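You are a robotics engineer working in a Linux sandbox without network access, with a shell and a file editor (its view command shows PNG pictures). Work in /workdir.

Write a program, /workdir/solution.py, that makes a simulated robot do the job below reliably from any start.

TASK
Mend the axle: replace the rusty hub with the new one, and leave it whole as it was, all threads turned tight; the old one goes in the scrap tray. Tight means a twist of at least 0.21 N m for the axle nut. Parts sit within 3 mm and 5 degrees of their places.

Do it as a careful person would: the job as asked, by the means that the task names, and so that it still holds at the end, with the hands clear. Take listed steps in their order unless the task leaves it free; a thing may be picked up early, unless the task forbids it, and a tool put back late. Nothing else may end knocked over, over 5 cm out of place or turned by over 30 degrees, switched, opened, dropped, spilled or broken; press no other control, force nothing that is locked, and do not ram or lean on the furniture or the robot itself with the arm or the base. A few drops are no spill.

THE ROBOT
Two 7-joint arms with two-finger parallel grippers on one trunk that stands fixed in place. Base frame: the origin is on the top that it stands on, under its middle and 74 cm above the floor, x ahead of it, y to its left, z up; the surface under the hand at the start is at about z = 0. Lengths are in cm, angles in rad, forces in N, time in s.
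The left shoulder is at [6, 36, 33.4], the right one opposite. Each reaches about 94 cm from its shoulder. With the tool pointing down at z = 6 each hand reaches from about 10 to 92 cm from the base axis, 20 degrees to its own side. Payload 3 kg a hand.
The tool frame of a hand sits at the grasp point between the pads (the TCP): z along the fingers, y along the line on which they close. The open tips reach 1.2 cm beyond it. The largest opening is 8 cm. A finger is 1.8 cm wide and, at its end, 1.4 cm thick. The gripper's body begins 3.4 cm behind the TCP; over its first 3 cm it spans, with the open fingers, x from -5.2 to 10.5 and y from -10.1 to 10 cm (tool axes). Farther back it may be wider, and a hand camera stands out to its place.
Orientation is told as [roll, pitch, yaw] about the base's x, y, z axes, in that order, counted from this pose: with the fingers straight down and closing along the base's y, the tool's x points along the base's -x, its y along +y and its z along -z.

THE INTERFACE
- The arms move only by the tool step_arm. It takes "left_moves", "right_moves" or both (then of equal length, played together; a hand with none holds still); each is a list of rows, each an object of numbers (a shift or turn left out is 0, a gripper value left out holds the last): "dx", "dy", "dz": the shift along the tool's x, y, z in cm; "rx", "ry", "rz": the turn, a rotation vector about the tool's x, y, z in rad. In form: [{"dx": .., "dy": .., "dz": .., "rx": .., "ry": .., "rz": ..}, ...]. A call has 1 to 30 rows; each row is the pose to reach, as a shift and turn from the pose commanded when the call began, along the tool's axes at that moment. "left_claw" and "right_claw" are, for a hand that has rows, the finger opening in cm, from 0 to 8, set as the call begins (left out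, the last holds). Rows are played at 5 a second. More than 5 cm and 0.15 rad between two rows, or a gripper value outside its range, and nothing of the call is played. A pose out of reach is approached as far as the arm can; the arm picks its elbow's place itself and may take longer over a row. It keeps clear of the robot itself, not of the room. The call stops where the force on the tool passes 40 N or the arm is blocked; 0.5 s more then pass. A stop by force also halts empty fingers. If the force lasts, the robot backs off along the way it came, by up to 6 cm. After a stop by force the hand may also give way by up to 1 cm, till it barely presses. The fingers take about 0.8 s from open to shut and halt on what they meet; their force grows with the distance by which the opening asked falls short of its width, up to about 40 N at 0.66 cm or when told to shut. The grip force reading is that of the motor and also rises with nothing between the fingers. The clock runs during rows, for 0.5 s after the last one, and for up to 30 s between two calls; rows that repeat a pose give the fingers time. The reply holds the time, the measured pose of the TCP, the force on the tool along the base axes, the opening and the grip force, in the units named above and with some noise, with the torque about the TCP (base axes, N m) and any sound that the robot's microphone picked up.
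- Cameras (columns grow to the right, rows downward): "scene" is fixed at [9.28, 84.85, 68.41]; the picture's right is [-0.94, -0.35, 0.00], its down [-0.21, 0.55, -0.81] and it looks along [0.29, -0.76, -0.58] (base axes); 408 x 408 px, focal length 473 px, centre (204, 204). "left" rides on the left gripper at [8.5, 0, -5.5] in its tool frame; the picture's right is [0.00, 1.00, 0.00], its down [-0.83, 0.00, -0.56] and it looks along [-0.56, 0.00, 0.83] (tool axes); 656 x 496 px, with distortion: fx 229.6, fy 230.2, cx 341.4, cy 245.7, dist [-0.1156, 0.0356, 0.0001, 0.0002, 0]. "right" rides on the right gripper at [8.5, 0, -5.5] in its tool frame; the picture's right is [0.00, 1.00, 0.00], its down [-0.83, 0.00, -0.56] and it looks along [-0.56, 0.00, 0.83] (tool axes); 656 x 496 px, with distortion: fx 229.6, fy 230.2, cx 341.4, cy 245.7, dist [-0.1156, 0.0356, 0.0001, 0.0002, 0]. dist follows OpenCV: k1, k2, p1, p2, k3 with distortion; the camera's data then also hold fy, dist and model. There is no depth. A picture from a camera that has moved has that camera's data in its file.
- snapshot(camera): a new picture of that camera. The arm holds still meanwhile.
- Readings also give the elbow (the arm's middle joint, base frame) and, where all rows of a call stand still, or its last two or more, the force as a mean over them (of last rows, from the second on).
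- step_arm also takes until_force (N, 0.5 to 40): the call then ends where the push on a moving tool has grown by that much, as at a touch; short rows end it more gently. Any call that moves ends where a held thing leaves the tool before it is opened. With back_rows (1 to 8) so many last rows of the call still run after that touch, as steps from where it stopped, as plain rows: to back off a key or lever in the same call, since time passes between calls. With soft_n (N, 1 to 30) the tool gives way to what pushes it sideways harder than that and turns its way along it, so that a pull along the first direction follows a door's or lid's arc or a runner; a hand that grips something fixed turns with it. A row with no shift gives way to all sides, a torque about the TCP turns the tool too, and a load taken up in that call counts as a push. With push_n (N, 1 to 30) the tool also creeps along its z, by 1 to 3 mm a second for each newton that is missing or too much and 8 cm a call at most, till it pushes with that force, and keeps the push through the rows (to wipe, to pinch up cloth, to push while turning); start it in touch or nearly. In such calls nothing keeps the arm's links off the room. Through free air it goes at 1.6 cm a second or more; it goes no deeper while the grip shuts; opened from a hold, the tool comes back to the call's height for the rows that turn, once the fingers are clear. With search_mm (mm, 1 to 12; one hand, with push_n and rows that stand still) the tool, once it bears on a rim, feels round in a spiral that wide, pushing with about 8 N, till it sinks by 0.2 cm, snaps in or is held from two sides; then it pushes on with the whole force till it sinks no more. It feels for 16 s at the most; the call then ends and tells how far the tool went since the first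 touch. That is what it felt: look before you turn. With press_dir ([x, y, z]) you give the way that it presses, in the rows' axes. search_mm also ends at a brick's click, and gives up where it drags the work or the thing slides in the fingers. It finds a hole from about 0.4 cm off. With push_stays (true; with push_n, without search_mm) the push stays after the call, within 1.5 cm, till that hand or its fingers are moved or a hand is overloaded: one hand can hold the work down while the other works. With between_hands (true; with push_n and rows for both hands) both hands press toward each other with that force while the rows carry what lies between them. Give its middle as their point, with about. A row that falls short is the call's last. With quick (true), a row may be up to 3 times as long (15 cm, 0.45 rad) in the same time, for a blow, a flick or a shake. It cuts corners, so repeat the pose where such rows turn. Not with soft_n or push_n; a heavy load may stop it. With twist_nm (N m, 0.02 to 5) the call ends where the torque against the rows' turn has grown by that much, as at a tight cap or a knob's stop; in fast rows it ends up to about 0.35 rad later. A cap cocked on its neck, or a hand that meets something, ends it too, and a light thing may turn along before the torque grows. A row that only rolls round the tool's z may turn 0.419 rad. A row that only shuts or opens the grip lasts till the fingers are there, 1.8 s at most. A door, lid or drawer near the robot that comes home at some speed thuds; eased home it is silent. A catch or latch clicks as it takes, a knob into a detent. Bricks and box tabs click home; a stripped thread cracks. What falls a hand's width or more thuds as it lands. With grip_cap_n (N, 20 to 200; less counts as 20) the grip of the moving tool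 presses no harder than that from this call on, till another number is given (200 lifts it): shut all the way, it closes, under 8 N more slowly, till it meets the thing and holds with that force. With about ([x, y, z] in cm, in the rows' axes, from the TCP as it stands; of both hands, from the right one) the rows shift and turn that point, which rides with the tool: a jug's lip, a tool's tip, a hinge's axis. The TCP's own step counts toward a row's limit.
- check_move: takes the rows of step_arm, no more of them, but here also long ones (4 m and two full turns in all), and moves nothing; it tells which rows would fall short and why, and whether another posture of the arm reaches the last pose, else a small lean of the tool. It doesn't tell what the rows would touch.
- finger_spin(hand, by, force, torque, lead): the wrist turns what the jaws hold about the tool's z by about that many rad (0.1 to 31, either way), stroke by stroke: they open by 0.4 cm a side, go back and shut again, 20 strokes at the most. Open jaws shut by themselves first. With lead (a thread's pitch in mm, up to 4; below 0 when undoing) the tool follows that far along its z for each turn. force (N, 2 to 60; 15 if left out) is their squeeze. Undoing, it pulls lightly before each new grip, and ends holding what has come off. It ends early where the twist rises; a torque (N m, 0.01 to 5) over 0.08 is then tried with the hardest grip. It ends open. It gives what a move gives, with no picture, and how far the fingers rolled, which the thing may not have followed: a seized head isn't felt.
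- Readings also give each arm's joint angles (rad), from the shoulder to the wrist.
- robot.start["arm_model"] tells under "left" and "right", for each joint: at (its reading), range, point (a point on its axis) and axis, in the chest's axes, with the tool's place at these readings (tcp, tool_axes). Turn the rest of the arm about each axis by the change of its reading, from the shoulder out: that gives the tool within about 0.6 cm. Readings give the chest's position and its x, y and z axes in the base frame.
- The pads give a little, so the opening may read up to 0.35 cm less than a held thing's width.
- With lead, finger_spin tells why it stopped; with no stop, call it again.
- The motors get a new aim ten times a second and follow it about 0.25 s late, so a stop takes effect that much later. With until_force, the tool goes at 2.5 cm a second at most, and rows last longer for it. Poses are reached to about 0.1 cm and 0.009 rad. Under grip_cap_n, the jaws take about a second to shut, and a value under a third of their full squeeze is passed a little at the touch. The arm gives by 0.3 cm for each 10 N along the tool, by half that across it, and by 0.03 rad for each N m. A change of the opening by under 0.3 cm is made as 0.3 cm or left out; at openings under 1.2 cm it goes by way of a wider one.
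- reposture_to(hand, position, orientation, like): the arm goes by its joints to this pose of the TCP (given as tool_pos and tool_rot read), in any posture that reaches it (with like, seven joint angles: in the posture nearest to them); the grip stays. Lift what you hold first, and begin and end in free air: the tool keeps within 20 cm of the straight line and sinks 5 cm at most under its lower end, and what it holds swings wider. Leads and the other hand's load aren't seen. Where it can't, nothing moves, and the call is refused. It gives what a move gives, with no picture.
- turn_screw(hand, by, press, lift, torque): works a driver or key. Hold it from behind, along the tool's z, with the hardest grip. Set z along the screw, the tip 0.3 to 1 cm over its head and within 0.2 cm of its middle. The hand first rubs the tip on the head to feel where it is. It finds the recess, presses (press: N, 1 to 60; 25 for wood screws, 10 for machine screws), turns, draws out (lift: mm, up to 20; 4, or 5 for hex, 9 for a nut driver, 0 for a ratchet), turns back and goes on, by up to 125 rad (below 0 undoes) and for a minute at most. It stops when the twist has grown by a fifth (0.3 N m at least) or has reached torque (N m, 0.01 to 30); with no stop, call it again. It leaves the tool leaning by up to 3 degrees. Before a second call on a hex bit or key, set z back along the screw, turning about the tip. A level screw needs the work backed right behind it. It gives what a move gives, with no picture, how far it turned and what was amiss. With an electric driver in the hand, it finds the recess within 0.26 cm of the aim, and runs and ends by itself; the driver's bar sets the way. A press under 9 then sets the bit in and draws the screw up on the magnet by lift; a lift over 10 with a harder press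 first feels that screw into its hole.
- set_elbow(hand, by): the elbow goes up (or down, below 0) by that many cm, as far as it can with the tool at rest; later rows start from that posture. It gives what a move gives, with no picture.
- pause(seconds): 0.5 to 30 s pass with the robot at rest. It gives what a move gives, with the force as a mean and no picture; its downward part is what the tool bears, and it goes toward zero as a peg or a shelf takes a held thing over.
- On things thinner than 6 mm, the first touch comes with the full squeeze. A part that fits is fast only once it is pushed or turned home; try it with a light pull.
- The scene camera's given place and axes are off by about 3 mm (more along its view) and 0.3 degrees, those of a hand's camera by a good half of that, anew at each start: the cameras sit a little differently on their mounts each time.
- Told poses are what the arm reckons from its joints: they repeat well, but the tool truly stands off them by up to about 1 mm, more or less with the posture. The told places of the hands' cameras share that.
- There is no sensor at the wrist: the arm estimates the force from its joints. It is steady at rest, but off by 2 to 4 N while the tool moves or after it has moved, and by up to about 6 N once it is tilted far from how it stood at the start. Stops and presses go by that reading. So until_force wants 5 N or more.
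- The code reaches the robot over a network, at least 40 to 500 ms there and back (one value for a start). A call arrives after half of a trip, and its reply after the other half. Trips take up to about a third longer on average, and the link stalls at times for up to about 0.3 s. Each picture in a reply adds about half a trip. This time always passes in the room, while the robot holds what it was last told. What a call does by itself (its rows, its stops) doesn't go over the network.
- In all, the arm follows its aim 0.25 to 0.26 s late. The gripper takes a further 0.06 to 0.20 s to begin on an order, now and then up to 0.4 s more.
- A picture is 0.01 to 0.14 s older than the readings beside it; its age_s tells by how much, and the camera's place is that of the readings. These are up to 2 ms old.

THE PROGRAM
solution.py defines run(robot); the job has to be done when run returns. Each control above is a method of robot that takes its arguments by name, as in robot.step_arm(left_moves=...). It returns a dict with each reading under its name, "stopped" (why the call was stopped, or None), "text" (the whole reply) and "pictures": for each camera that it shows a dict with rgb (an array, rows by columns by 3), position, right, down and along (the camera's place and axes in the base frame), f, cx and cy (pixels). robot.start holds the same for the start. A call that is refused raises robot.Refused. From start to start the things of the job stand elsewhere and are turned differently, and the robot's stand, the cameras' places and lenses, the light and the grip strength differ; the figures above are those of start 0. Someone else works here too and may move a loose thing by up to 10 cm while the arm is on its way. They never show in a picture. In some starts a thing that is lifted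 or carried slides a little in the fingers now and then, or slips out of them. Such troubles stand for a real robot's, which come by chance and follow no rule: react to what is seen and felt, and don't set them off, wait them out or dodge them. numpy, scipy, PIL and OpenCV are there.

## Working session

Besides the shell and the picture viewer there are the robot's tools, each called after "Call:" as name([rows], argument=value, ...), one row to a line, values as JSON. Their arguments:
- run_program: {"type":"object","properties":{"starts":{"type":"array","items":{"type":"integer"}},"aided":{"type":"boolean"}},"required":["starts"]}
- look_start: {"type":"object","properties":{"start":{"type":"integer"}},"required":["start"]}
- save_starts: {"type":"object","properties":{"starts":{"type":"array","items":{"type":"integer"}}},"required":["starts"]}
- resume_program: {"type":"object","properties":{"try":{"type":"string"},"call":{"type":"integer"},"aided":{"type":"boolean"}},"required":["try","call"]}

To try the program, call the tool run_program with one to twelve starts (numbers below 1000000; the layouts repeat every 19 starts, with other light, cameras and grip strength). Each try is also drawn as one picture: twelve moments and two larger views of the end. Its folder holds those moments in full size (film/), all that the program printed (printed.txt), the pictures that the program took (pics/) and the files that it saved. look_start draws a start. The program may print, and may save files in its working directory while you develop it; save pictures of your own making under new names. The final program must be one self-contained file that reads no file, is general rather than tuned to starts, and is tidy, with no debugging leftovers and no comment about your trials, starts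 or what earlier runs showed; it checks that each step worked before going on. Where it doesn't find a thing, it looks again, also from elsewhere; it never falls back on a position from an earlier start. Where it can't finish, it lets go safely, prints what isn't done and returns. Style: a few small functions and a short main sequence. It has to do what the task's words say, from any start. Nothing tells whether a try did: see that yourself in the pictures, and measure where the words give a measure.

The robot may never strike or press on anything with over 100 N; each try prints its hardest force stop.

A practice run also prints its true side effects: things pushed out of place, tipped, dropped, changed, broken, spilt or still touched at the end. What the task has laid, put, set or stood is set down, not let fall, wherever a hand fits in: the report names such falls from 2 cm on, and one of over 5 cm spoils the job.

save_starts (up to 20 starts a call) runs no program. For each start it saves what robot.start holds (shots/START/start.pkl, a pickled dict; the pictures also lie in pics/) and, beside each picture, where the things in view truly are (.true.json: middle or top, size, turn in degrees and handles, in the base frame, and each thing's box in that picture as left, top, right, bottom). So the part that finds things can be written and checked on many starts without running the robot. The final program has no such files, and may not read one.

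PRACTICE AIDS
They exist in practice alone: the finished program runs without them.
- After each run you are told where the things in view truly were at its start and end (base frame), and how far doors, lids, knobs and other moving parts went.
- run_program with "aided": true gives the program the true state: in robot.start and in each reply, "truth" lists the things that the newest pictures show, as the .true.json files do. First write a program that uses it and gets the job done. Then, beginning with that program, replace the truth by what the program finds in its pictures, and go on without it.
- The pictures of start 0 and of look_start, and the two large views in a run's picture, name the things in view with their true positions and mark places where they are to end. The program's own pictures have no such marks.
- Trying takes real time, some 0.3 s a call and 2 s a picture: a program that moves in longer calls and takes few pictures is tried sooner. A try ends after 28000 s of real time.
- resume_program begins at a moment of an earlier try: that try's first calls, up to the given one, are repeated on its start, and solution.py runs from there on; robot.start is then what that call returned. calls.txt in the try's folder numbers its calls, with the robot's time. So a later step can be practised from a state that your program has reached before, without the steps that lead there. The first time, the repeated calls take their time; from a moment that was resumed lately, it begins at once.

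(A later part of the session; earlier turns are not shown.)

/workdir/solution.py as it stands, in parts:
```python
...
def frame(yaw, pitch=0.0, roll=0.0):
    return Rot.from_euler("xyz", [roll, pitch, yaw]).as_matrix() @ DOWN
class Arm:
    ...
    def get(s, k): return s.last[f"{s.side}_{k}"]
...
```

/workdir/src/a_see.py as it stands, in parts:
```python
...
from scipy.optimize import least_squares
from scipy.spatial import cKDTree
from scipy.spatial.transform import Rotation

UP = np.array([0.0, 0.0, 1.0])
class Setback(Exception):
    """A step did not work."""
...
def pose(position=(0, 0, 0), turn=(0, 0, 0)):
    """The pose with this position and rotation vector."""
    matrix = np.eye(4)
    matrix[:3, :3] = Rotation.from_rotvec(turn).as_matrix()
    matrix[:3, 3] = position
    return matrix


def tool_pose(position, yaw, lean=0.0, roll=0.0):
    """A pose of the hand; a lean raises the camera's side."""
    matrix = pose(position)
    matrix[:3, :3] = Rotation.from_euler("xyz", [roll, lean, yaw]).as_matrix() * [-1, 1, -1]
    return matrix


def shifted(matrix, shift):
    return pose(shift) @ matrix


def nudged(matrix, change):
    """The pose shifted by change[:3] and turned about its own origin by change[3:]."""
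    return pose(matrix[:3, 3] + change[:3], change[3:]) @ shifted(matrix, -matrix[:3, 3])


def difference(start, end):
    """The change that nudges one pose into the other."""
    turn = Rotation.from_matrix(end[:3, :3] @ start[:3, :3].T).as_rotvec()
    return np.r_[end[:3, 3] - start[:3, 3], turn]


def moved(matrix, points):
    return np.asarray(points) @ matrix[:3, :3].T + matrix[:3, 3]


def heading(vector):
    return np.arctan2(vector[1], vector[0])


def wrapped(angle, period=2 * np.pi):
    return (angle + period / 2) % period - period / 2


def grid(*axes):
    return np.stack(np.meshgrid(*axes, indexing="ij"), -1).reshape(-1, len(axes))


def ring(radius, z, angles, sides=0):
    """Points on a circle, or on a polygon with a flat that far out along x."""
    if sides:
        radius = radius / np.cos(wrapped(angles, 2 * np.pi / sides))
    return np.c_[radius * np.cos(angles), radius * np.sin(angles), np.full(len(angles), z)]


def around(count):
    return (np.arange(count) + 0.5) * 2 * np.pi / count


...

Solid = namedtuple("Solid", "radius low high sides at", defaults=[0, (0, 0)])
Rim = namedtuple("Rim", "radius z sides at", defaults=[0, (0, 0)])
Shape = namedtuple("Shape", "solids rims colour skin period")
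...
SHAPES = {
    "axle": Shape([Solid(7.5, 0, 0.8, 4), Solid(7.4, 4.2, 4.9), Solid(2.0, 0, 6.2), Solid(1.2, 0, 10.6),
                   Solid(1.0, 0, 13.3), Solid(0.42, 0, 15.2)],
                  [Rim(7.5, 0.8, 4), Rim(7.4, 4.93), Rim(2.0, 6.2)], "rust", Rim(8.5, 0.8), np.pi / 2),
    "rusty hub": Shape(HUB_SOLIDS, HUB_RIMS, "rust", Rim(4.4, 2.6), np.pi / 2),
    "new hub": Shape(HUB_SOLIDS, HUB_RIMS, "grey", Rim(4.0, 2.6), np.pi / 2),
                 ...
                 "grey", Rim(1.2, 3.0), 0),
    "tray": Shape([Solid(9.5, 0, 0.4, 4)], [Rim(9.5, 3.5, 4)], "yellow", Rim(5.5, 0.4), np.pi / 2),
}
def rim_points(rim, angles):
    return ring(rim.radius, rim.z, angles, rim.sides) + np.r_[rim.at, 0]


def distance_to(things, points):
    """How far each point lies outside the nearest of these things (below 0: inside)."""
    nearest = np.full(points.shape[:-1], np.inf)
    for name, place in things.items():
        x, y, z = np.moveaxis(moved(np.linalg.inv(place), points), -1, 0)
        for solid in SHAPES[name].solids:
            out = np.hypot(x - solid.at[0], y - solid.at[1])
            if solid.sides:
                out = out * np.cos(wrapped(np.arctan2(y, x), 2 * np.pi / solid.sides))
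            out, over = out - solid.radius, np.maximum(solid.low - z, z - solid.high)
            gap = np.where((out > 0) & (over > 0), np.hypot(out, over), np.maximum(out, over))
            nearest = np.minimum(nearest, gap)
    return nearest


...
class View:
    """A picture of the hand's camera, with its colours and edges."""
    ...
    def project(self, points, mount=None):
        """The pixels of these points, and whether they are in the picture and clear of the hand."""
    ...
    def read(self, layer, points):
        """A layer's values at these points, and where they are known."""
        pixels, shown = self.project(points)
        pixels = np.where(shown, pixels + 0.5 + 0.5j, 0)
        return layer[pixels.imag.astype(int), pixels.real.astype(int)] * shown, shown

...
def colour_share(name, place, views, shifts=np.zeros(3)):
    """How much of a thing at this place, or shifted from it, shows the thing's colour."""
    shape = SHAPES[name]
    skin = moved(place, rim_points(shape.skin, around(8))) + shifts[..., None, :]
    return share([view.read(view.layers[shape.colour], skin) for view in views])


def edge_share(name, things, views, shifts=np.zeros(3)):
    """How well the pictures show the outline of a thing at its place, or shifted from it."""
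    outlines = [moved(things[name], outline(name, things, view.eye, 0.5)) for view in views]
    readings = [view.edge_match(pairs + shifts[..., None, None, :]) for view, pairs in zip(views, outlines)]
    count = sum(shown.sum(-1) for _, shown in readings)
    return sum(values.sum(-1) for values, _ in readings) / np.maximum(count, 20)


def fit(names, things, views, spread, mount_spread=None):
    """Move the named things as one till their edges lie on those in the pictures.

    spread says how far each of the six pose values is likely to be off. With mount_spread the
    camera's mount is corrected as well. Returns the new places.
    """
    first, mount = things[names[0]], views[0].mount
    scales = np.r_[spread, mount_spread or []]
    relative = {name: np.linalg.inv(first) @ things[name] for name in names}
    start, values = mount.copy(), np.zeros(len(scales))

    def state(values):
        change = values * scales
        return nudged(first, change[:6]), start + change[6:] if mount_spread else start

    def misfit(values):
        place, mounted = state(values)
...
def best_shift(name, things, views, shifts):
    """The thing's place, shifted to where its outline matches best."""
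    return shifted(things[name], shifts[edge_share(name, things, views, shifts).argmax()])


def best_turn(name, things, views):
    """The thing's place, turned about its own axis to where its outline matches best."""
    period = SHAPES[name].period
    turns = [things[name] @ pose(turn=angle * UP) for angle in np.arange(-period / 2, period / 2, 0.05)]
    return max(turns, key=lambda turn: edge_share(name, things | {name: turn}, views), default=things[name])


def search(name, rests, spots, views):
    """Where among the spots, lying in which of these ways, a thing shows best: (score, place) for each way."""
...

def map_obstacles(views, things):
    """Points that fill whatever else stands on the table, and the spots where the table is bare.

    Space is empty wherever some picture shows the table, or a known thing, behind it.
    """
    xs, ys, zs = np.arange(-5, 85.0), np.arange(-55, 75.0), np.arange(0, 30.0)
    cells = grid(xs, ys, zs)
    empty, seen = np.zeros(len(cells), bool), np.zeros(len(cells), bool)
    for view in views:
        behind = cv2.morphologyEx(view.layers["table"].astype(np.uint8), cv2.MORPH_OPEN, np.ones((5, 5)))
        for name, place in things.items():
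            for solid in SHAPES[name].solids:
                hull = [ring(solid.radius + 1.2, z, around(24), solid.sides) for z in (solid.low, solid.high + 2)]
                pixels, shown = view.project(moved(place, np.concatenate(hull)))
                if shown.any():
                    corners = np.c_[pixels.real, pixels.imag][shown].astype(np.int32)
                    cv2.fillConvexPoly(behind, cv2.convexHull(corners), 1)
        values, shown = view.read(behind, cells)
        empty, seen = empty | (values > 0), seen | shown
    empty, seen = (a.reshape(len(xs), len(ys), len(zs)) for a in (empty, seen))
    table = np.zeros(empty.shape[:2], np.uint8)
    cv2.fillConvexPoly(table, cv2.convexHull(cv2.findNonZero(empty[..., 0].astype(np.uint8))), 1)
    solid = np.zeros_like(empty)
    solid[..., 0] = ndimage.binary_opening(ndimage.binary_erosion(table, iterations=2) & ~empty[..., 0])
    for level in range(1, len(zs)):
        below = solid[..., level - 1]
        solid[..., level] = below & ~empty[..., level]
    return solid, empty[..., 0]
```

```bash
cd /workdir; python3 - <<'E'
s=open('src/a_see.py').read()
s=s.replace("from scipy.spatial import cKDTree\n","")
s=s.replace('''Solid = namedtuple("Solid", "radius low high sides at", defaults=[0, (0, 0)])''','''Solid = namedtuple("Solid", "radius low high sides at bore", defaults=[0, (0, 0), -np.inf])''')
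s=s.replace("out, over = out - solid.radius, np.maximum(solid.low - z, z - solid.high)","out = np.maximum(out - solid.radius, solid.bore - out)\n            over = np.maximum(solid.low - z, z - solid.high)")
s=s.replace('''"tray": Shape([Solid(9.5, 0, 0.4, 4)], [Rim(9.5, 3.5, 4)], "yellow", Rim(5.5, 0.4), np.pi / 2),''','''"tray": Shape([Solid(9.5, 0, 0.4, 4), Solid(9.5, 0, 3.5, 4, bore=9.1)], [Rim(9.5, 3.5, 4)],
                  "yellow", Rim(5.5, 0.4), np.pi / 2),''')
# fit in the thing's own frame
s=s.replace("return nudged(first, change[:6]), start","return first @ pose(change[:3], change[3:6]), start")
s=s.replace('''    spread says how far each of the six pose values is likely to be off. With mount_spread the
    camera's mount is corrected as well. Returns the new places.
    """
    first, mount = things[names[0]], views[0].mount
    scales = np.r_[spread, mount_spread or []]
''','''    spread says how far off they may be: across their axis, along it and in tilt. With mount_spread
    the camera's mount is corrected as well. Returns the new places.
    """
    first, mount, (across, along, tilt) = things[names[0]], views[0].mount, spread
    scales = np.r_[across, across, along, tilt, tilt, 0.1 * bool(SHAPES[names[0]].period), mount_spread or []]
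''')
a=s.index('def nudged'); b=s.index('def difference')
s=s[:a]+s[b:]
s=s.replace('"""The change that nudges one pose into the other."""','"""The shift and the rotation vector from one pose to the other."""')
a=s.index('def map_obstacles')
s=s[:a]+'''class Room:
    """Where the table is bare, and what else stands on it.

    Space is empty above every point behind which some picture shows the table or a known thing.
    """

    CORNER, SIZE = np.array([-8, -55, 0]), (92, 130, 46)

    def __init__(self, views, things):
        cells = grid(*map(np.arange, self.SIZE)) + self.CORNER
        empty = np.any([view.read(self.open_ground(view, things), cells)[0] for view in views], 0).reshape(self.SIZE)
        empty[..., 29] = True
        heights, table = empty.argmax(2), np.zeros(self.SIZE[:2], np.uint8)
        cv2.fillConvexPoly(table, cv2.convexHull(cv2.findNonZero(np.uint8(heights == 0))), 1)
        covered = ndimage.binary_opening(ndimage.binary_erosion(table, iterations=2) & (heights > 0))
        self.gaps = ndimage.distance_transform_edt(np.arange(self.SIZE[2]) >= (heights * covered)[..., None])
        self.bare = ndimage.distance_transform_edt(table & ~covered)

    @staticmethod
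    def open_ground(view, things):
        ground = cv2.morphologyEx(np.uint8(view.layers["table"]), cv2.MORPH_OPEN, np.ones((5, 5)))
        for name, place in things.items():
            for solid in SHAPES[name].solids:
                hull = [ring(solid.radius + 1.2, z, around(24), solid.sides) for z in (solid.low, solid.high + 2)]
                pixels, shown = view.project(moved(place, np.concatenate(hull)))
                if shown.any():
                    cv2.fillConvexPoly(ground, cv2.convexHull(np.int32(np.c_[pixels.real, pixels.imag][shown])), 1)
        return ground

    def gap(self, points):
        """The distance from these points to the nearest obstacle."""
        return ndimage.map_coordinates(self.gaps, np.moveaxis(points - self.CORNER, -1, 0), order=1, mode="nearest")

    def bare_around(self, points):
        """How far the table is bare around these points."""
        return ndimage.map_coordinates(self.bare, (points - self.CORNER)[:, :2].T, order=1)
'''
open('src/a_see.py','w').write(s)
E
cat > src/b_move.py <<'E'


# ---------------------------------------------------------------- the arm

SHOULDER = np.array([6.0, 36.0, 33.4])
ROW_KEYS = ("dx", "dy", "dz", "rx", "ry", "rz")


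def outward(position):
    """The yaw at which the hand points the way the arm does."""
    return heading(position - SHOULDER)


def angles_of(tool):
    """Yaw, lean and roll of a hand's pose, the yaw counted within the range of the wrist."""
    roll, lean, yaw = Rotation.from_matrix(tool[:3, :3] * [-1, 1, -1]).as_euler("xyz")
    middle = outward(tool[:3, 3]) - np.pi / 4
    return np.array([middle + wrapped(yaw - middle), lean, roll])


def between(start, end, step, turn=0.12):
    """Evenly spaced poses of the hand after start, up to end."""
    first, last = (np.r_[tool[:3, 3], angles_of(tool)] for tool in (start, end))
    change = last - first
    count = int(np.ceil(max(np.linalg.norm(change[:3]) / step, np.linalg.norm(change[3:]) / turn, 1)))
    return [tool_pose(values[:3], *values[3:]) for values in np.linspace(first, last, count + 1)[1:]]


def hand_balls(tool, opening):
    """Centres and radii of balls that cover the fingers, the body, the camera and the wrist."""
    half = opening / 2
    balls = [(0, side * y, z, radius) for side in (-1, 1) for y, z, radius in
             ((half + 0.7, 0.3, 0.9), (half + 1.0, -1.3, 1.2), (half + 1.8, -3, 1.4),
              (3.6, -6.2, 2.8), (7.3, -6.2, 2.8), (6.5, -8.5, 3.4))]
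    balls = np.array(balls + [(0, 0, -6.2, 2.8), (-3.2, 0, -7.5, 2.2), (5, 0, -7.5, 2.6), (8.5, -1.5, -6.5, 2.4),
                              (8.5, 1.5, -6.5, 2.4), (0, 0, -13, 5.5), (0, 0, -19, 6), (0, 0, -25, 6)])
    wrist = moved(tool, (0, 0, -21))
    inward = np.cross(tool[:3, 2], np.cross(SHOULDER - wrist, tool[:3, 2]))
    joint = wrist + 8.8 * inward / np.linalg.norm(inward)
    return np.vstack([moved(tool, balls[:, :3]), joint]), np.r_[balls[:, 3], 6]


class Hand:
    """One arm, moved by poses in the base frame."""

    def __init__(self, robot, side):
        self.robot, self.side = robot, side
        self.note(robot.start)

    def note(self, reply):
        roll, lean, yaw = reply[f"{self.side}_tool_rot"]
        self.pose = tool_pose(reply[f"{self.side}_tool_pos"], yaw, lean, roll)
        self.opening = reply[f"{self.side}_opening"]
        self.stopped, self.text = reply.get("stopped") or "", reply.get("text", "")

    def moves(self, path):
        rows = [difference(np.eye(4), np.linalg.inv(self.pose) @ tool) for tool in path]
        return {f"{self.side}_moves": [dict(zip(ROW_KEYS, map(float, row))) for row in rows]}

    def reaches(self, target, start=None):
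        """Whether the arm gets to the target, by way of start if one is given."""
        stations = [self.pose, target] if start is None else [self.pose, start, target]
        path = [tool for a, b in zip(stations, stations[1:]) for tool in between(a, b, 25, 0.8)]
        return "every row is in reach" in self.robot.check_move(**self.moves(path))["text"]

    def play(self, path, **options):
        """Play poses as rows. Returns False if the arm stopped on the way."""
        for first in range(0, len(path), 24):
            self.note(self.robot.step_arm(**self.moves(path[first:first + 24]), **options))
            if "left the tool" in self.stopped:
                raise Setback("it slipped out of the fingers")
            if self.stopped:
                return False
        return True

    def go(self, *stations, step=4.0):
        """Move through free air."""
        path = [tool for a, b in zip((self.pose,) + stations, stations) for tool in between(a, b, step)]
        if not self.play(path + path[-1:]):
            raise Setback(f"the arm was stopped ({self.stopped})")
        if np.linalg.norm(difference(self.pose, stations[-1])[:3]) > 1.0:
            raise Setback("the arm did not get there")

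    def aim(self, target):
        """Go to a pose close by, as exactly as the arm can."""
        for _ in range(3):
            if np.linalg.norm(difference(self.pose, target) * [1, 1, 0.3, 6, 6, 3]) > 0.06:
                self.go(target, step=1.0)

    def rise(self, height, step=2.0):
        self.go(shifted(self.pose, height * UP), step=step)

    def lower(self, z, step=0.3):
        """Go straight down to this height or till something is touched. Returns True at a touch."""
        path = between(self.pose, shifted(self.pose, (z - self.pose[2, 3]) * UP), step)
        return not self.play(path + path[-1:], until_force=8)

    def press(self, force, rows=2, **options):
        """Push straight down with this force."""
        down = self.pose[:3, :3].T @ -UP
        self.play([self.pose] * rows, push_n=force, press_dir=[float(v) for v in down], **options)

    def jaws(self, opening):
        self.play([self.pose], **{f"{self.side}_claw": float(min(opening, 8))})

    def spin(self, turns, **options):
        """Turn the nut between the fingers along its thread; below 0 undoes it."""
        self.note(self.robot.finger_spin(hand=self.side, by=2 * np.pi * turns, force=30,
                                         lead=1.5 * np.sign(turns), **options))
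E
cat > src/c_job.py <<'E'


# ---------------------------------------------------------------- the job

Part = namedtuple("Part", "seat grip width height lean")
HUB = Part(seat=6.2, grip=4.75, width=5.2, height=5.2, lean=0.65)  # the lean keeps the palm off the axle's tip
PARTS = {"cap": Part(11.5, 2.7, 4.7, 4.4, 0.0), "nut": Part(12.3, 1.4, 3.0, 1.4, 0.0),
         "spacer": Part(11.4, 1.38, 3.55, 0.9, 0.0), "rusty hub": HUB, "new hub": HUB}
AXLE_TIP, THREAD_START, TRAY_FLOOR = 15.2, 13.3, 0.4
LOOK_LEAN = 0.6  # at this lean the camera looks straight down
LOOKOUTS = [((48, 45, 36), 0.2), ((50, 20, 36), -0.3), ((45, -12, 36), -0.8), ((26, 5, 36), -1.0), ((30, 30, 36), -0.2)]
TABLE = grid(np.arange(4, 70, 0.5), np.arange(-45, 66, 0.5), [0.0])
TIGHT = 0.4  # N m
TRIES = 6


def middle(name, place):
    return moved(place, PARTS[name].height / 2 * UP)


def tilt_of(place):
    return np.arccos(np.clip(place[2, 2], -1, 1))


def hull(name, place):
    """Points on the corners of a part."""
    return moved(place, np.concatenate([rim_points(Rim(solid.radius, z, solid.sides, solid.at), around(12))
                                        for solid in SHAPES[name].solids for z in (solid.low, solid.high)]))


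def resting(name, place, spot):
    """A part that is turned like this, let down with its middle over the spot."""
    return shifted(place, spot - np.r_[middle(name, place)[:2], hull(name, place)[:, 2].min()])


class Job:
    """What is known of the bench, and the steps that the hand takes on it."""

    def __init__(self, robot):
        self.robot, self.hand = robot, Hand(robot, "left")
        self.things, self.room = {}, None
        self.held, self.grip = None, None
        self.mount = np.zeros(6)
        white = np.median(robot.start["pictures"]["left"]["rgb"][450:, 150:500], (0, 1))
        self.white = white / white[1]

    # ------------------------------------------------------------ what is where

    def others(self, *names):
        return {name: place for name, place in self.things.items() if name not in names}

    def on_axle(self, name):
        offset = middle(name, self.things[name]) - self.things["axle"][:3, 3]
        return np.hypot(*offset[:2]) < 2 and offset[2] > HUB.seat

    def stack(self):
        return ["axle"] + [name for name in PARTS if name in self.things and self.on_axle(name)]

    def seat(self, name):
        return self.things["axle"] @ pose(PARTS[name].seat * UP)

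    def seated(self, name):
        place = self.things[name]
        return self.on_axle(name) and abs(place[2, 3] - self.seat(name)[2, 3]) < 0.3 and tilt_of(place) < 0.1

    # ------------------------------------------------------------ getting about

    def clearance(self, tool, things, lifts=np.zeros(1)):
        """How far the hand and its load keep from everything, at this pose raised by each of the lifts."""
        points, radii = hand_balls(tool, self.hand.opening if self.held else 8)
        floor = (points[:, 2] - radii + 1.0).min() + lifts
        if self.held:
            load = hull(self.held, tool @ self.grip)
            points, radii = np.vstack([points, load]), np.r_[radii, np.zeros(len(load))]
        points = points + lifts[:, None, None] * UP
        gaps = np.minimum(distance_to(things, points), self.room.gap(points) - 1) - radii
        return np.minimum(gaps.min(1), 3 * floor)

    def travel(self, target):
        """Go to the target, as low as the things in between allow."""
        path = [self.hand.pose] + between(self.hand.pose, target, 1.5)
        things, lifts = self.others(self.held), np.arange(0, 32, 0.5)
        gaps = np.array([self.clearance(tool, things, lifts) for tool in path])
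        need = lifts[np.argmax(gaps >= np.minimum(1.0, gaps.max(1, keepdims=True)), 1)]
        apart = abs(np.arange(len(path)) - np.arange(len(path))[:, None])
        need = (ndimage.maximum_filter1d(need, 3) - 2.0 * apart).max(1)
        raised = [shifted(tool, lift * UP) for tool, lift in zip(path, need)]
        stride = 1 if self.held else 2
        self.hand.go(*raised[stride * (need[0] == 0):-1:stride], *raised[-1:] * int(need[-1] > 0), target, step=3.5)

    def choose(self, poses, ignore=(), above=0.0):
        """The roomiest and handiest of these poses that the arm reaches, coming down from above."""
        def merit(tool):
            wrist = np.hypot(*(moved(tool, (0, 0, -21)) - SHOULDER)[:2])
            yaw = angles_of(tool)[0]
            gap = self.clearance(tool, self.others(*ignore))[0]
            awkward = 0.5 * abs(yaw - outward(tool[:3, 3])) + 0.3 * abs(yaw - angles_of(self.hand.pose)[0])
            return min(gap, 2.5) + 4 * min(gap, 0) - awkward - 0.3 * max(0, 31 - wrist, wrist - 68), gap

        for (_, gap), tool in sorted(((merit(tool), tool) for tool in poses), key=lambda item: -item[0][0])[:10]:
            if gap > -0.8 and self.hand.reaches(tool, shifted(tool, above * UP)):
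                return tool
        return None

    # ------------------------------------------------------------ looking

    def look(self):
        picture = self.robot.snapshot(camera="left")["pictures"]["left"]
        return View(picture, self.hand.opening, self.mount, self.white)

    def look_down(self, point, height):
        """A picture from straight above a point."""
        yaws = outward(point) + np.arange(-2.4, 1.7, 0.4)
        for lift in (height, height + 8, height + 16):
            tool = self.choose([tool_pose(point + [2.5 * np.cos(yaw), 2.5 * np.sin(yaw), lift], yaw, LOOK_LEAN)
                                for yaw in yaws])
            if tool is not None:
                self.travel(tool)
                return self.look()
        raise Setback("there is no place to look from")

    def look_around(self, shift=0):
        views = []
        for position, yaw in LOOKOUTS:
            self.hand.go(tool_pose(np.add(position, [shift, 0, 0]), yaw, LOOK_LEAN))
            views.append(self.look())
        return views

    def survey(self):
        """Find the axle, the new hub and the tray, and map the rest."""
        Hand(self.robot, "right").play(between_right(self.robot))
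        wanted = {"rusty hub": [pose(HUB.seat * UP)], "new hub": [pose()],
                  "tray": [pose(turn=yaw * UP) for yaw in np.arange(0, np.pi / 2, 0.1)]}
        views = []
        for shift in (0, -5, 5):
            views += self.look_around(shift)
            for name in wanted.keys() - self.things.keys():
                self.things[name] = search(name, wanted[name], TABLE, views[-len(LOOKOUTS):])[0][1]
                if not self.measure(name, views[-len(LOOKOUTS):], 0.5):
                    del self.things[name]
            if len(self.things) == len(wanted):
                break
        else:
            raise Setback(f"not found: {', '.join(wanted.keys() - self.things.keys())}")
        self.things["axle"] = self.things["rusty hub"] @ pose(-HUB.seat * UP)
        self.things["axle"][2, 3] = 0
        self.things["axle"] = best_turn("axle", self.things, views)
        self.things["rusty hub"][2, 3] = HUB.seat
        self.things |= {name: self.seat(name) for name in ("spacer", "nut", "cap")}
        self.room = Room(views, self.things)

    def calibrate(self):
        """Look at the axle from several sides, which tells its place and how the camera sits on the hand."""
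        above, views = self.things["axle"][:3, 3] + 21 * UP, []
        for turn, lean in ((0, 0.55), (1.2, 0), (-2.0, 0), (-1.0, 0), (0, 0)):
            self.travel(tool_pose(above, outward(above) + turn, lean))
            views.append(self.look())
        self.things |= fit(self.stack(), self.things, views, (0.5, 0.07, 0.0), [0.17] * 3 + [0.003] * 3)
        if edge_share("axle", self.things, views) < 0.3:
            raise Setback("the axle could not be measured")

    def measure(self, name, views, reach, spread=(0.3, 0.08, 0.0)):
        """Correct a thing's place from pictures. Returns False if it isn't within reach of where it was."""
        things, steps = dict(self.things), np.arange(-reach, reach + 0.01, 0.125)
        things[name] = best_shift(name, things, views, grid(steps, steps, [0.0]))
        things[name] = best_turn(name, things, views)
        things |= fit([name], things, views, spread)
        seen = edge_share(name, things, views) > 0.3 and colour_share(name, things[name], views) > 0.35
        if seen:
            self.things[name] = things[name]
        return seen

    def measure_axle(self, view):
        """Correct the axle's place for the arm's present posture."""
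        stack = [name for name in self.stack() if name != self.held]
        self.things |= fit(stack, self.things, [view], (0.08, 0.02, 0.0))

    def measure_grip(self, view):
        """See how the held part sits in the fingers."""
        name = self.held
        self.things[name] = self.hand.pose @ self.grip
        self.things[name] = best_shift(name, self.things, [view], grid([0.0], [0.0], np.arange(-0.9, 0.5, 0.05)))
        self.things |= fit([name], self.things, [view], (0.1, 0.15, 0.03))
        if edge_share(name, self.things, [view]) < 0.3:
            raise Setback("it sits askew in the fingers")
        self.grip = np.linalg.inv(self.hand.pose) @ self.things[name]

    def check(self, name):
        """Look whether a thing is where it should be, and search for it if it isn't."""
        view = self.look_down(self.things[name][:3, 3], 24 if name == "tray" else PARTS[name].height + 7)
        if not self.measure(name, [view], 1.0):
            self.find(name)

    def find(self, name):
        raise Setback("it was not found")

    # ------------------------------------------------------------ handling

    def grasps(self, name, lean):
        """The hand's poses for taking an upright part at this lean."""
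        place, part, period = self.things[name], PARTS[name], SHAPES[name].period or np.pi / 8
        point = moved(place, max(part.grip, 1.2 * np.cos(lean) + 0.9 * abs(np.sin(lean)) + 0.18) * UP)
        return [tool_pose(point, heading(place[:3, 1]) + turn, lean) for turn in np.arange(0, 6.28, period)]

    def take(self, name):
        """Grip a part and lift it clear."""
        hand, part = self.hand, PARTS[name]
        on_axle = self.on_axle(name)
        ignore = self.stack() if on_axle else [name]
        top = self.things["axle"][2, 3] + AXLE_TIP if on_axle else 0
        top = max(top, hull(name, self.things[name])[:, 2].max())
        for lean in (part.lean,) if on_axle or part.lean else (0, 0.35, 0.6):
            tool = self.choose(self.grasps(name, lean), ignore, 6)
            if tool is not None:
                break
        else:
            raise Setback("the hand cannot get at it")
        hand.jaws(part.width + 2.8)
        self.travel(shifted(tool, (top + 3.2 - tool[2, 3]) * UP))
        views = []
        for height in (top + 3.2 - tool[2, 3], 0):
            if not height and hand.lower(tool[2, 3], 0.45) and hand.pose[2, 3] > tool[2, 3] + 0.3:
                raise Setback("the fingers met something")
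            views.append(self.look())
            if on_axle:
                self.measure_axle(views[-1])
                self.things[name] = best_turn(name, self.things, views)
            elif not self.measure(name, views[-1:], 1.5 if height else 0.5):
                raise Setback("it is no longer there")
            tool = min(self.grasps(name, lean), key=lambda other: np.linalg.norm(difference(tool, other)[3:]))
            hand.aim(shifted(tool, height * UP))
        if on_axle and name == "nut":
            self.unscrew()
        else:
            hand.jaws(0)
        if abs(hand.opening - part.width) > 0.3:
            raise Setback("the fingers did not get hold of it")
        self.held, self.grip = name, np.linalg.inv(hand.pose) @ self.things[name]
        if on_axle:
            hand.rise(1.0, step=0.15)
        self.lift()

    def unscrew(self):
        """Turn the nut till it comes off in the fingers."""
        grip = np.linalg.inv(self.hand.pose) @ self.things["nut"]
        self.hand.jaws(4.5)
        for _ in range(4):
            self.hand.spin(-4)
            if "come off" in self.hand.stopped:
                self.things["nut"] = self.hand.pose @ grip
                return
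        raise Setback("it does not come off")

    def lift(self):
        """Raise the held part straight up, off the axle or the table."""
        self.things[self.held] = self.hand.pose @ self.grip
        clear = self.things["axle"][2, 3] + AXLE_TIP + 1.3 - self.things[self.held][2, 3]
        self.hand.rise(max(clear, 0.1) if self.on_axle(self.held) else 1.5)

    def carry(self, goals, height, ignore=()):
        """Bring the held part above the best of these places, and return that place."""
        release = np.linalg.inv(self.grip)
        tool = self.choose([goal @ release for goal in goals], [self.held, *ignore], height)
        if tool is None:
            raise Setback("the hand cannot get to its place")
        goal = tool @ self.grip
        self.travel(shifted(tool, height * UP))
        view = self.look()
        self.measure_grip(view)
        return goal, view

    def release(self):
        """Open the fingers and take the hand up, off the part."""
        name, self.held = self.held, None
        self.things[name] = self.hand.pose @ self.grip
        self.hand.jaws(PARTS[name].width + 1.6)
        self.withdraw()

    def withdraw(self):
        """Raise the hand till the fingers are above everything around them."""
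        lifts = np.arange(0, 20, 0.5)
        below = self.hand.pose[:3, 3] + grid([-3, 0, 3], [-3, 0, 3], [-2.8]) + lifts[:, None, None] * UP
        axis = self.hand.pose[:3, 3] + (lifts[:, None] - 2.8) * UP
        blocked = (distance_to(self.things, below).min(1) < 0.3) | (axis[:, 2] < 0)
        self.hand.rise(lifts[blocked].max(initial=0) + 0.5)

    def set_down(self, spot):
        """Stand the held part on this spot."""
        name = self.held
        goal, _ = self.carry([pose(spot, yaw * UP) for yaw in around(16)], 1.5)
        self.hand.aim(shifted(goal, 1.2 * UP) @ np.linalg.inv(self.grip))
        touched = self.hand.lower(self.hand.pose[2, 3] - 1.9, 0.2)
        if not touched or (self.hand.pose @ self.grip)[2, 3] > spot[2] + 0.8:
            raise Setback("it did not come to stand")
        self.release()
        self.things[name] = resting(name, pose(turn=heading(self.things[name][:3, 0]) * UP), middle(name, self.things[name]) * [1, 1, 0] + spot[2] * UP)

    def free_spot(self, name):
        """A roomy spot on the table near the axle, where the hand can come straight down."""
        spots = TABLE[::7]
        reach = np.hypot(*(spots - SHOULDER)[:, :2].T)
        room = np.minimum(np.min([distance_to(self.others(name), spots + z * UP) for z in (0.5, 4)], 0),
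                          self.room.bare_around(spots) - 3)
        merit = np.minimum(room, 9) - 0.3 * np.hypot(*(spots - self.things["axle"][:3, 3])[:, :2].T)
        return spots[np.where((reach > 34) & (reach < 68), merit, -np.inf).argmax()]

    def slide_on(self, name, depth):
        """Bring the held part down over the axle till its underside is at this height."""
        hand, axle = self.hand, self.things["axle"]
        turns = np.arange(4) * np.pi / 2 + self.studs if name == "new hub" else around(16)
        goals = [axle @ pose(depth * UP, turn * UP) for turn in turns]
        goal, view = self.carry(goals, AXLE_TIP + 1.3 - depth, self.stack())
        self.measure_axle(view)
        goal[:3, 3] = moved(self.things["axle"], depth * UP)
        tool = goal @ np.linalg.inv(self.grip)
        hand.aim(shifted(tool, (AXLE_TIP + 0.6 - depth) * UP))
        hand.lower(tool[2, 3] - 0.5)
        if hand.pose[2, 3] > tool[2, 3] + 0.3:
            hand.press(9, search_mm=4)
        if hand.pose[2, 3] > tool[2, 3] + 0.45:
            raise Setback("it does not go onto the axle")

    def tighten(self):
        """Run the held nut down its thread till it is tight."""
        for _ in range(4):
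            self.hand.spin(4, torque=TIGHT)
            if "rose to the torque" in self.hand.stopped:
                return True
        return False

    def press_home(self):
        """Press the held cap till it clicks."""
        for force in (20, 30):
            self.hand.press(force, rows=8)
            if "snap" in self.hand.text:
                return True
        return False

    def let_go(self):
        """After a setback: put down what the hand still holds, and draw back."""
        if self.held and abs(self.hand.opening - PARTS[self.held].width) < 0.6:
            self.lift()
            self.set_down(self.free_spot(self.held))
        self.held = None
        self.hand.jaws(min(self.hand.opening + 1.6, 8))
        self.withdraw()

    # ------------------------------------------------------------ the steps; each says whether it worked

    def take_off(self, name):
        self.take(name)
        self.set_down(self.free_spot(name))
        self.check(name)
        return not self.on_axle(name)

    def scrap(self, name):
        self.studs = heading(self.things[name][:3, 0]) - heading(self.things["axle"][:3, 0])
        self.check("tray")
        self.take(name)
        self.set_down(moved(self.things["tray"], TRAY_FLOOR * UP))
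        self.check(name)
        return True

    def put_on(self, name):
        self.take(name)
        self.slide_on(name, THREAD_START if name == "nut" else PARTS[name].seat)
        fast = self.tighten() if name == "nut" else self.press_home() if name == "cap" else True
        self.release()
        self.check(name)
        return fast and self.seated(name)

    def keep_at(self, step, name):
        for _ in range(TRIES):
            try:
                if step(name):
                    return
            except Setback as setback:
                print(f"{name}: {setback}")
                self.let_go()
                self.check(name)
        raise Setback("it did not work in several tries")


def between_right(robot):
    start, end = Hand(robot, "right").pose, tool_pose((32, -60, 48), -0.7)
    change = difference(start, end)
    return [pose(start[:3, 3] + s * change[:3], s * change[3:]) @ shifted(start, -start[:3, 3]) for s in np.linspace(0, 1, 24)[1:]]


def run(robot):
    job = Job(robot)
    steps = [(job.take_off, "cap"), (job.take_off, "nut"), (job.take_off, "spacer"), (job.scrap, "rusty hub"),
             (job.put_on, "new hub"), (job.put_on, "spacer"), (job.put_on, "nut"), (job.put_on, "cap")]
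    try:
        job.survey()
        job.calibrate()
        while steps:
            job.keep_at(*steps[0])
            steps.pop(0)
        print("The axle is mended.")
    except (Setback, robot.Refused) as setback:
        print(f"Stopped: {setback}. Not done:", ", ".join(f"{step.__name__} {name}" for step, name in steps))
E
cat > src/z_debug.py <<'E'


# ======== debug wrapper (not part of the final program)
import pickle, time as _time
np.set_printoptions(precision=2, suppress=True, linewidth=220)
_NM = {'dust cap': 'cap', 'axle nut': 'nut', 'thrust spacer': 'spacer', 'rusty hub': 'rusty hub', 'new hub': 'new hub', 'scrap tray': 'tray'}
_LOG, _DEPTH, _S = open("log.txt", "w", buffering=1), [0], dict(t=0, n=0, truth={}, job=None, shots=[])
def _log(*a): print(f"{_S['n']:3d} {_S['t']:6.1f}" + "  " * _DEPTH[0], *a, file=_LOG)
class _Robot:
    def __init__(s, r): s._r, s.start, s.Refused = r, r.start, r.Refused
    def __getattr__(s, k):
        def call(**a):
            hook = globals().get("_HOOK")
            r = hook(s._r, k, a) if hook else getattr(s._r, k)(**a)
            _S['n'] += 1; _S['t'] = r.get('time', _S['t'])
            for t in r.get('truth') or []:
                if t['name'] in _NM and k == 'snapshot': _S['truth'][_NM[t['name']]] = t
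            if k == 'snapshot':
                j = _S['job']; p = dict(r['pictures'][a['camera']])
                pickle.dump(dict(pic={q: v for q, v in p.items() if q != 'rgb'}, png=cv2.imencode('.png', p['rgb'])[1], truth=r.get('truth'), things=dict(j.things), mount=j.mount.copy(), white=j.white, opening=j.hand.opening, tool=j.hand.pose, held=j.held, grip=j.grip), open(f"v{_S['n']:03d}.pkl", "wb"))
                _log("snapshot")
            elif k == 'check_move':
                if "every row is in reach" not in r['text']: _log("check: NO", r['text'].split("\n")[-1][:130])
            else:
                ex = [l[:60] for l in r['text'].split("\n") if l.startswith(("heard", "fingers rolled")) or "out of reach" in l]
                o = {q: (len(v) if q.endswith('moves') else v) for q, v in a.items() if q not in ('press_dir', 'hand', 'force', 'lead')}
                _log(k[:4], *[f"{q[-5:]}={v:.3g}" for q, v in o.items()], np.array(r['left_tool_pos']), np.array(r['left_tool_rot']), 'F', np.array(r['left_wrist_force']).round(), 'op', r['left_opening'], (r['stopped'] or '').split('hand): ')[-1][:60], *ex)
            return r
        return call
def _vs(name):
    j, t = _S['job'], _S['truth'].get(name)
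    if name not in j.things: return ''
    p = j.things[name]; m = middle(name, p) if name in PARTS else p[:3, 3]
    o = f"at {m} yaw {np.degrees(heading(p[:3, 0])):.0f} tilt {np.degrees(tilt_of(p)):.0f}"
    if t: o += f" ERR {m - (t.get('centre') or t['top'])} true tilt {t.get('tilt')} yaw {t['yaw']}"
    return o
def _wrap(name):
    f = getattr(Job, name)
    def g(self, *a, **k):
        _S['job'] = self; who = a[0] if a and isinstance(a[0], str) else self.held
        loud = name not in ('measure', 'measure_grip', 'measure_axle')
        if loud: _log(">", name, who or '', _vs(who) if name in ('take',) else '')
        _DEPTH[0] += 1; before = self.things.get('axle'); g0 = self.grip
        try: r = f(self, *a, **k)
        except Setback as e: _log("SETBACK", e); raise
        finally: _DEPTH[0] -= 1
        if name == 'measure': _log("measure", who, r, f"e={edge_share(who, self.things, a[1]):.2f} c={colour_share(who, self.things[who], a[1]):.2f}", _vs(who))
        if name == 'measure_grip': _log("grip", who, f"e={edge_share(who, self.things, [a[0]]):.2f}", self.grip[:3, 3], 'change', difference(g0, self.grip), _vs(who))
        if name in ('measure_axle', 'calibrate'): _log("axle", self.things['axle'][:3, 3], difference(before, self.things['axle'])[:3], self.mount if name == 'calibrate' else '')
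        if name in ('take_off', 'scrap', 'put_on', 'find'): _log("<", name, who, r, _vs(who), f"cpu {_time.process_time():.0f}")
        return r
    setattr(Job, name, g)
for _n in "survey calibrate measure measure_axle measure_grip check find take unscrew carry release set_down slide_on tighten press_home let_go take_off scrap put_on".split():
    if hasattr(Job, _n): _wrap(_n)
_run = run
def run(robot):
    try: _run(_Robot(robot))
    finally: _log("END cpu", _time.process_time())
E
cat > mk.sh <<'E'
#!/bin/sh
# mk.sh [debug files...]: build solution.py
cd /workdir; cat src/a_see.py src/b_move.py src/c_job.py "$@" > solution.py; python3 -m py_compile solution.py && wc -l solution.py
E
chmod +x mk.sh; ./mk.sh src/z_debug.py; python3 -c "
import pickle,numpy as np
for s in (1,3,5,17):
    d=pickle.load(open(f'shots/{s}/start.pkl','rb')); w=np.median(d['pictures']['left']['rgb'][450:,150:500],(0,1)); print(s,w,w/w[1])"
```

```text
889 solution.py
1 [176. 163. 151.] [1.0797546  1.         0.92638037]
3 [193. 176. 163.] [1.09659091 1.         0.92613636]
5 [174. 170. 165.] [1.02352941 1.         0.97058824]
17 [203. 182. 170.] [1.11538462 1.         0.93406593]
```

Call:
run_program(starts=[0], aided=true)

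```text
start 0: the program ran to its end; ended at 373 s after 128 calls; force stops 0; side effects: none; picture: runs/019_start0/film.png
truly, at the start (base frame, cm): new hub middle [38.3, 37.5, 2.6], turned 101.0 degrees; dust cap middle [35.0, 14.0, 13.7], turned -90.0 degrees; rusty hub middle [35.0, 14.0, 8.8], turned -90.0 degrees; scrap tray top [26.4, -10.0, 0.4], turned -105.0 degrees; wheel hub leaflet middle [62.7, 27.0, 13.3], turned -88.0 degrees
truly, at the end (base frame, cm): new hub middle [38.3, 37.5, 2.6], turned 101.0 degrees; thrust spacer middle [35.0, 14.0, 11.9], turned -90.0 degrees; axle nut middle [39.4, 1.4, 0.7], turned -162.0 degrees; dust cap middle [47.4, -3.5, 2.2], turned -79.0 degrees; rusty hub middle [35.0, 14.0, 8.8], turned -90.0 degrees; scrap tray top [26.4, -10.0, 0.4], turned -105.0 degrees; scrap tray middle [26.4, -10.0, 1.8], turned -105.0 degrees; wheel hub leaflet middle [62.7, 27.0, 13.3], turned -88.0 degrees; rust loosener can middle [68.0, -29.0, 11.0], turned -110.0 degrees
nut: there is no place to look from
Stopped: there is no place to look from. Not done: g nut, g spacer, g rusty hub, g new hub, g spacer, g nut, g cap
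```

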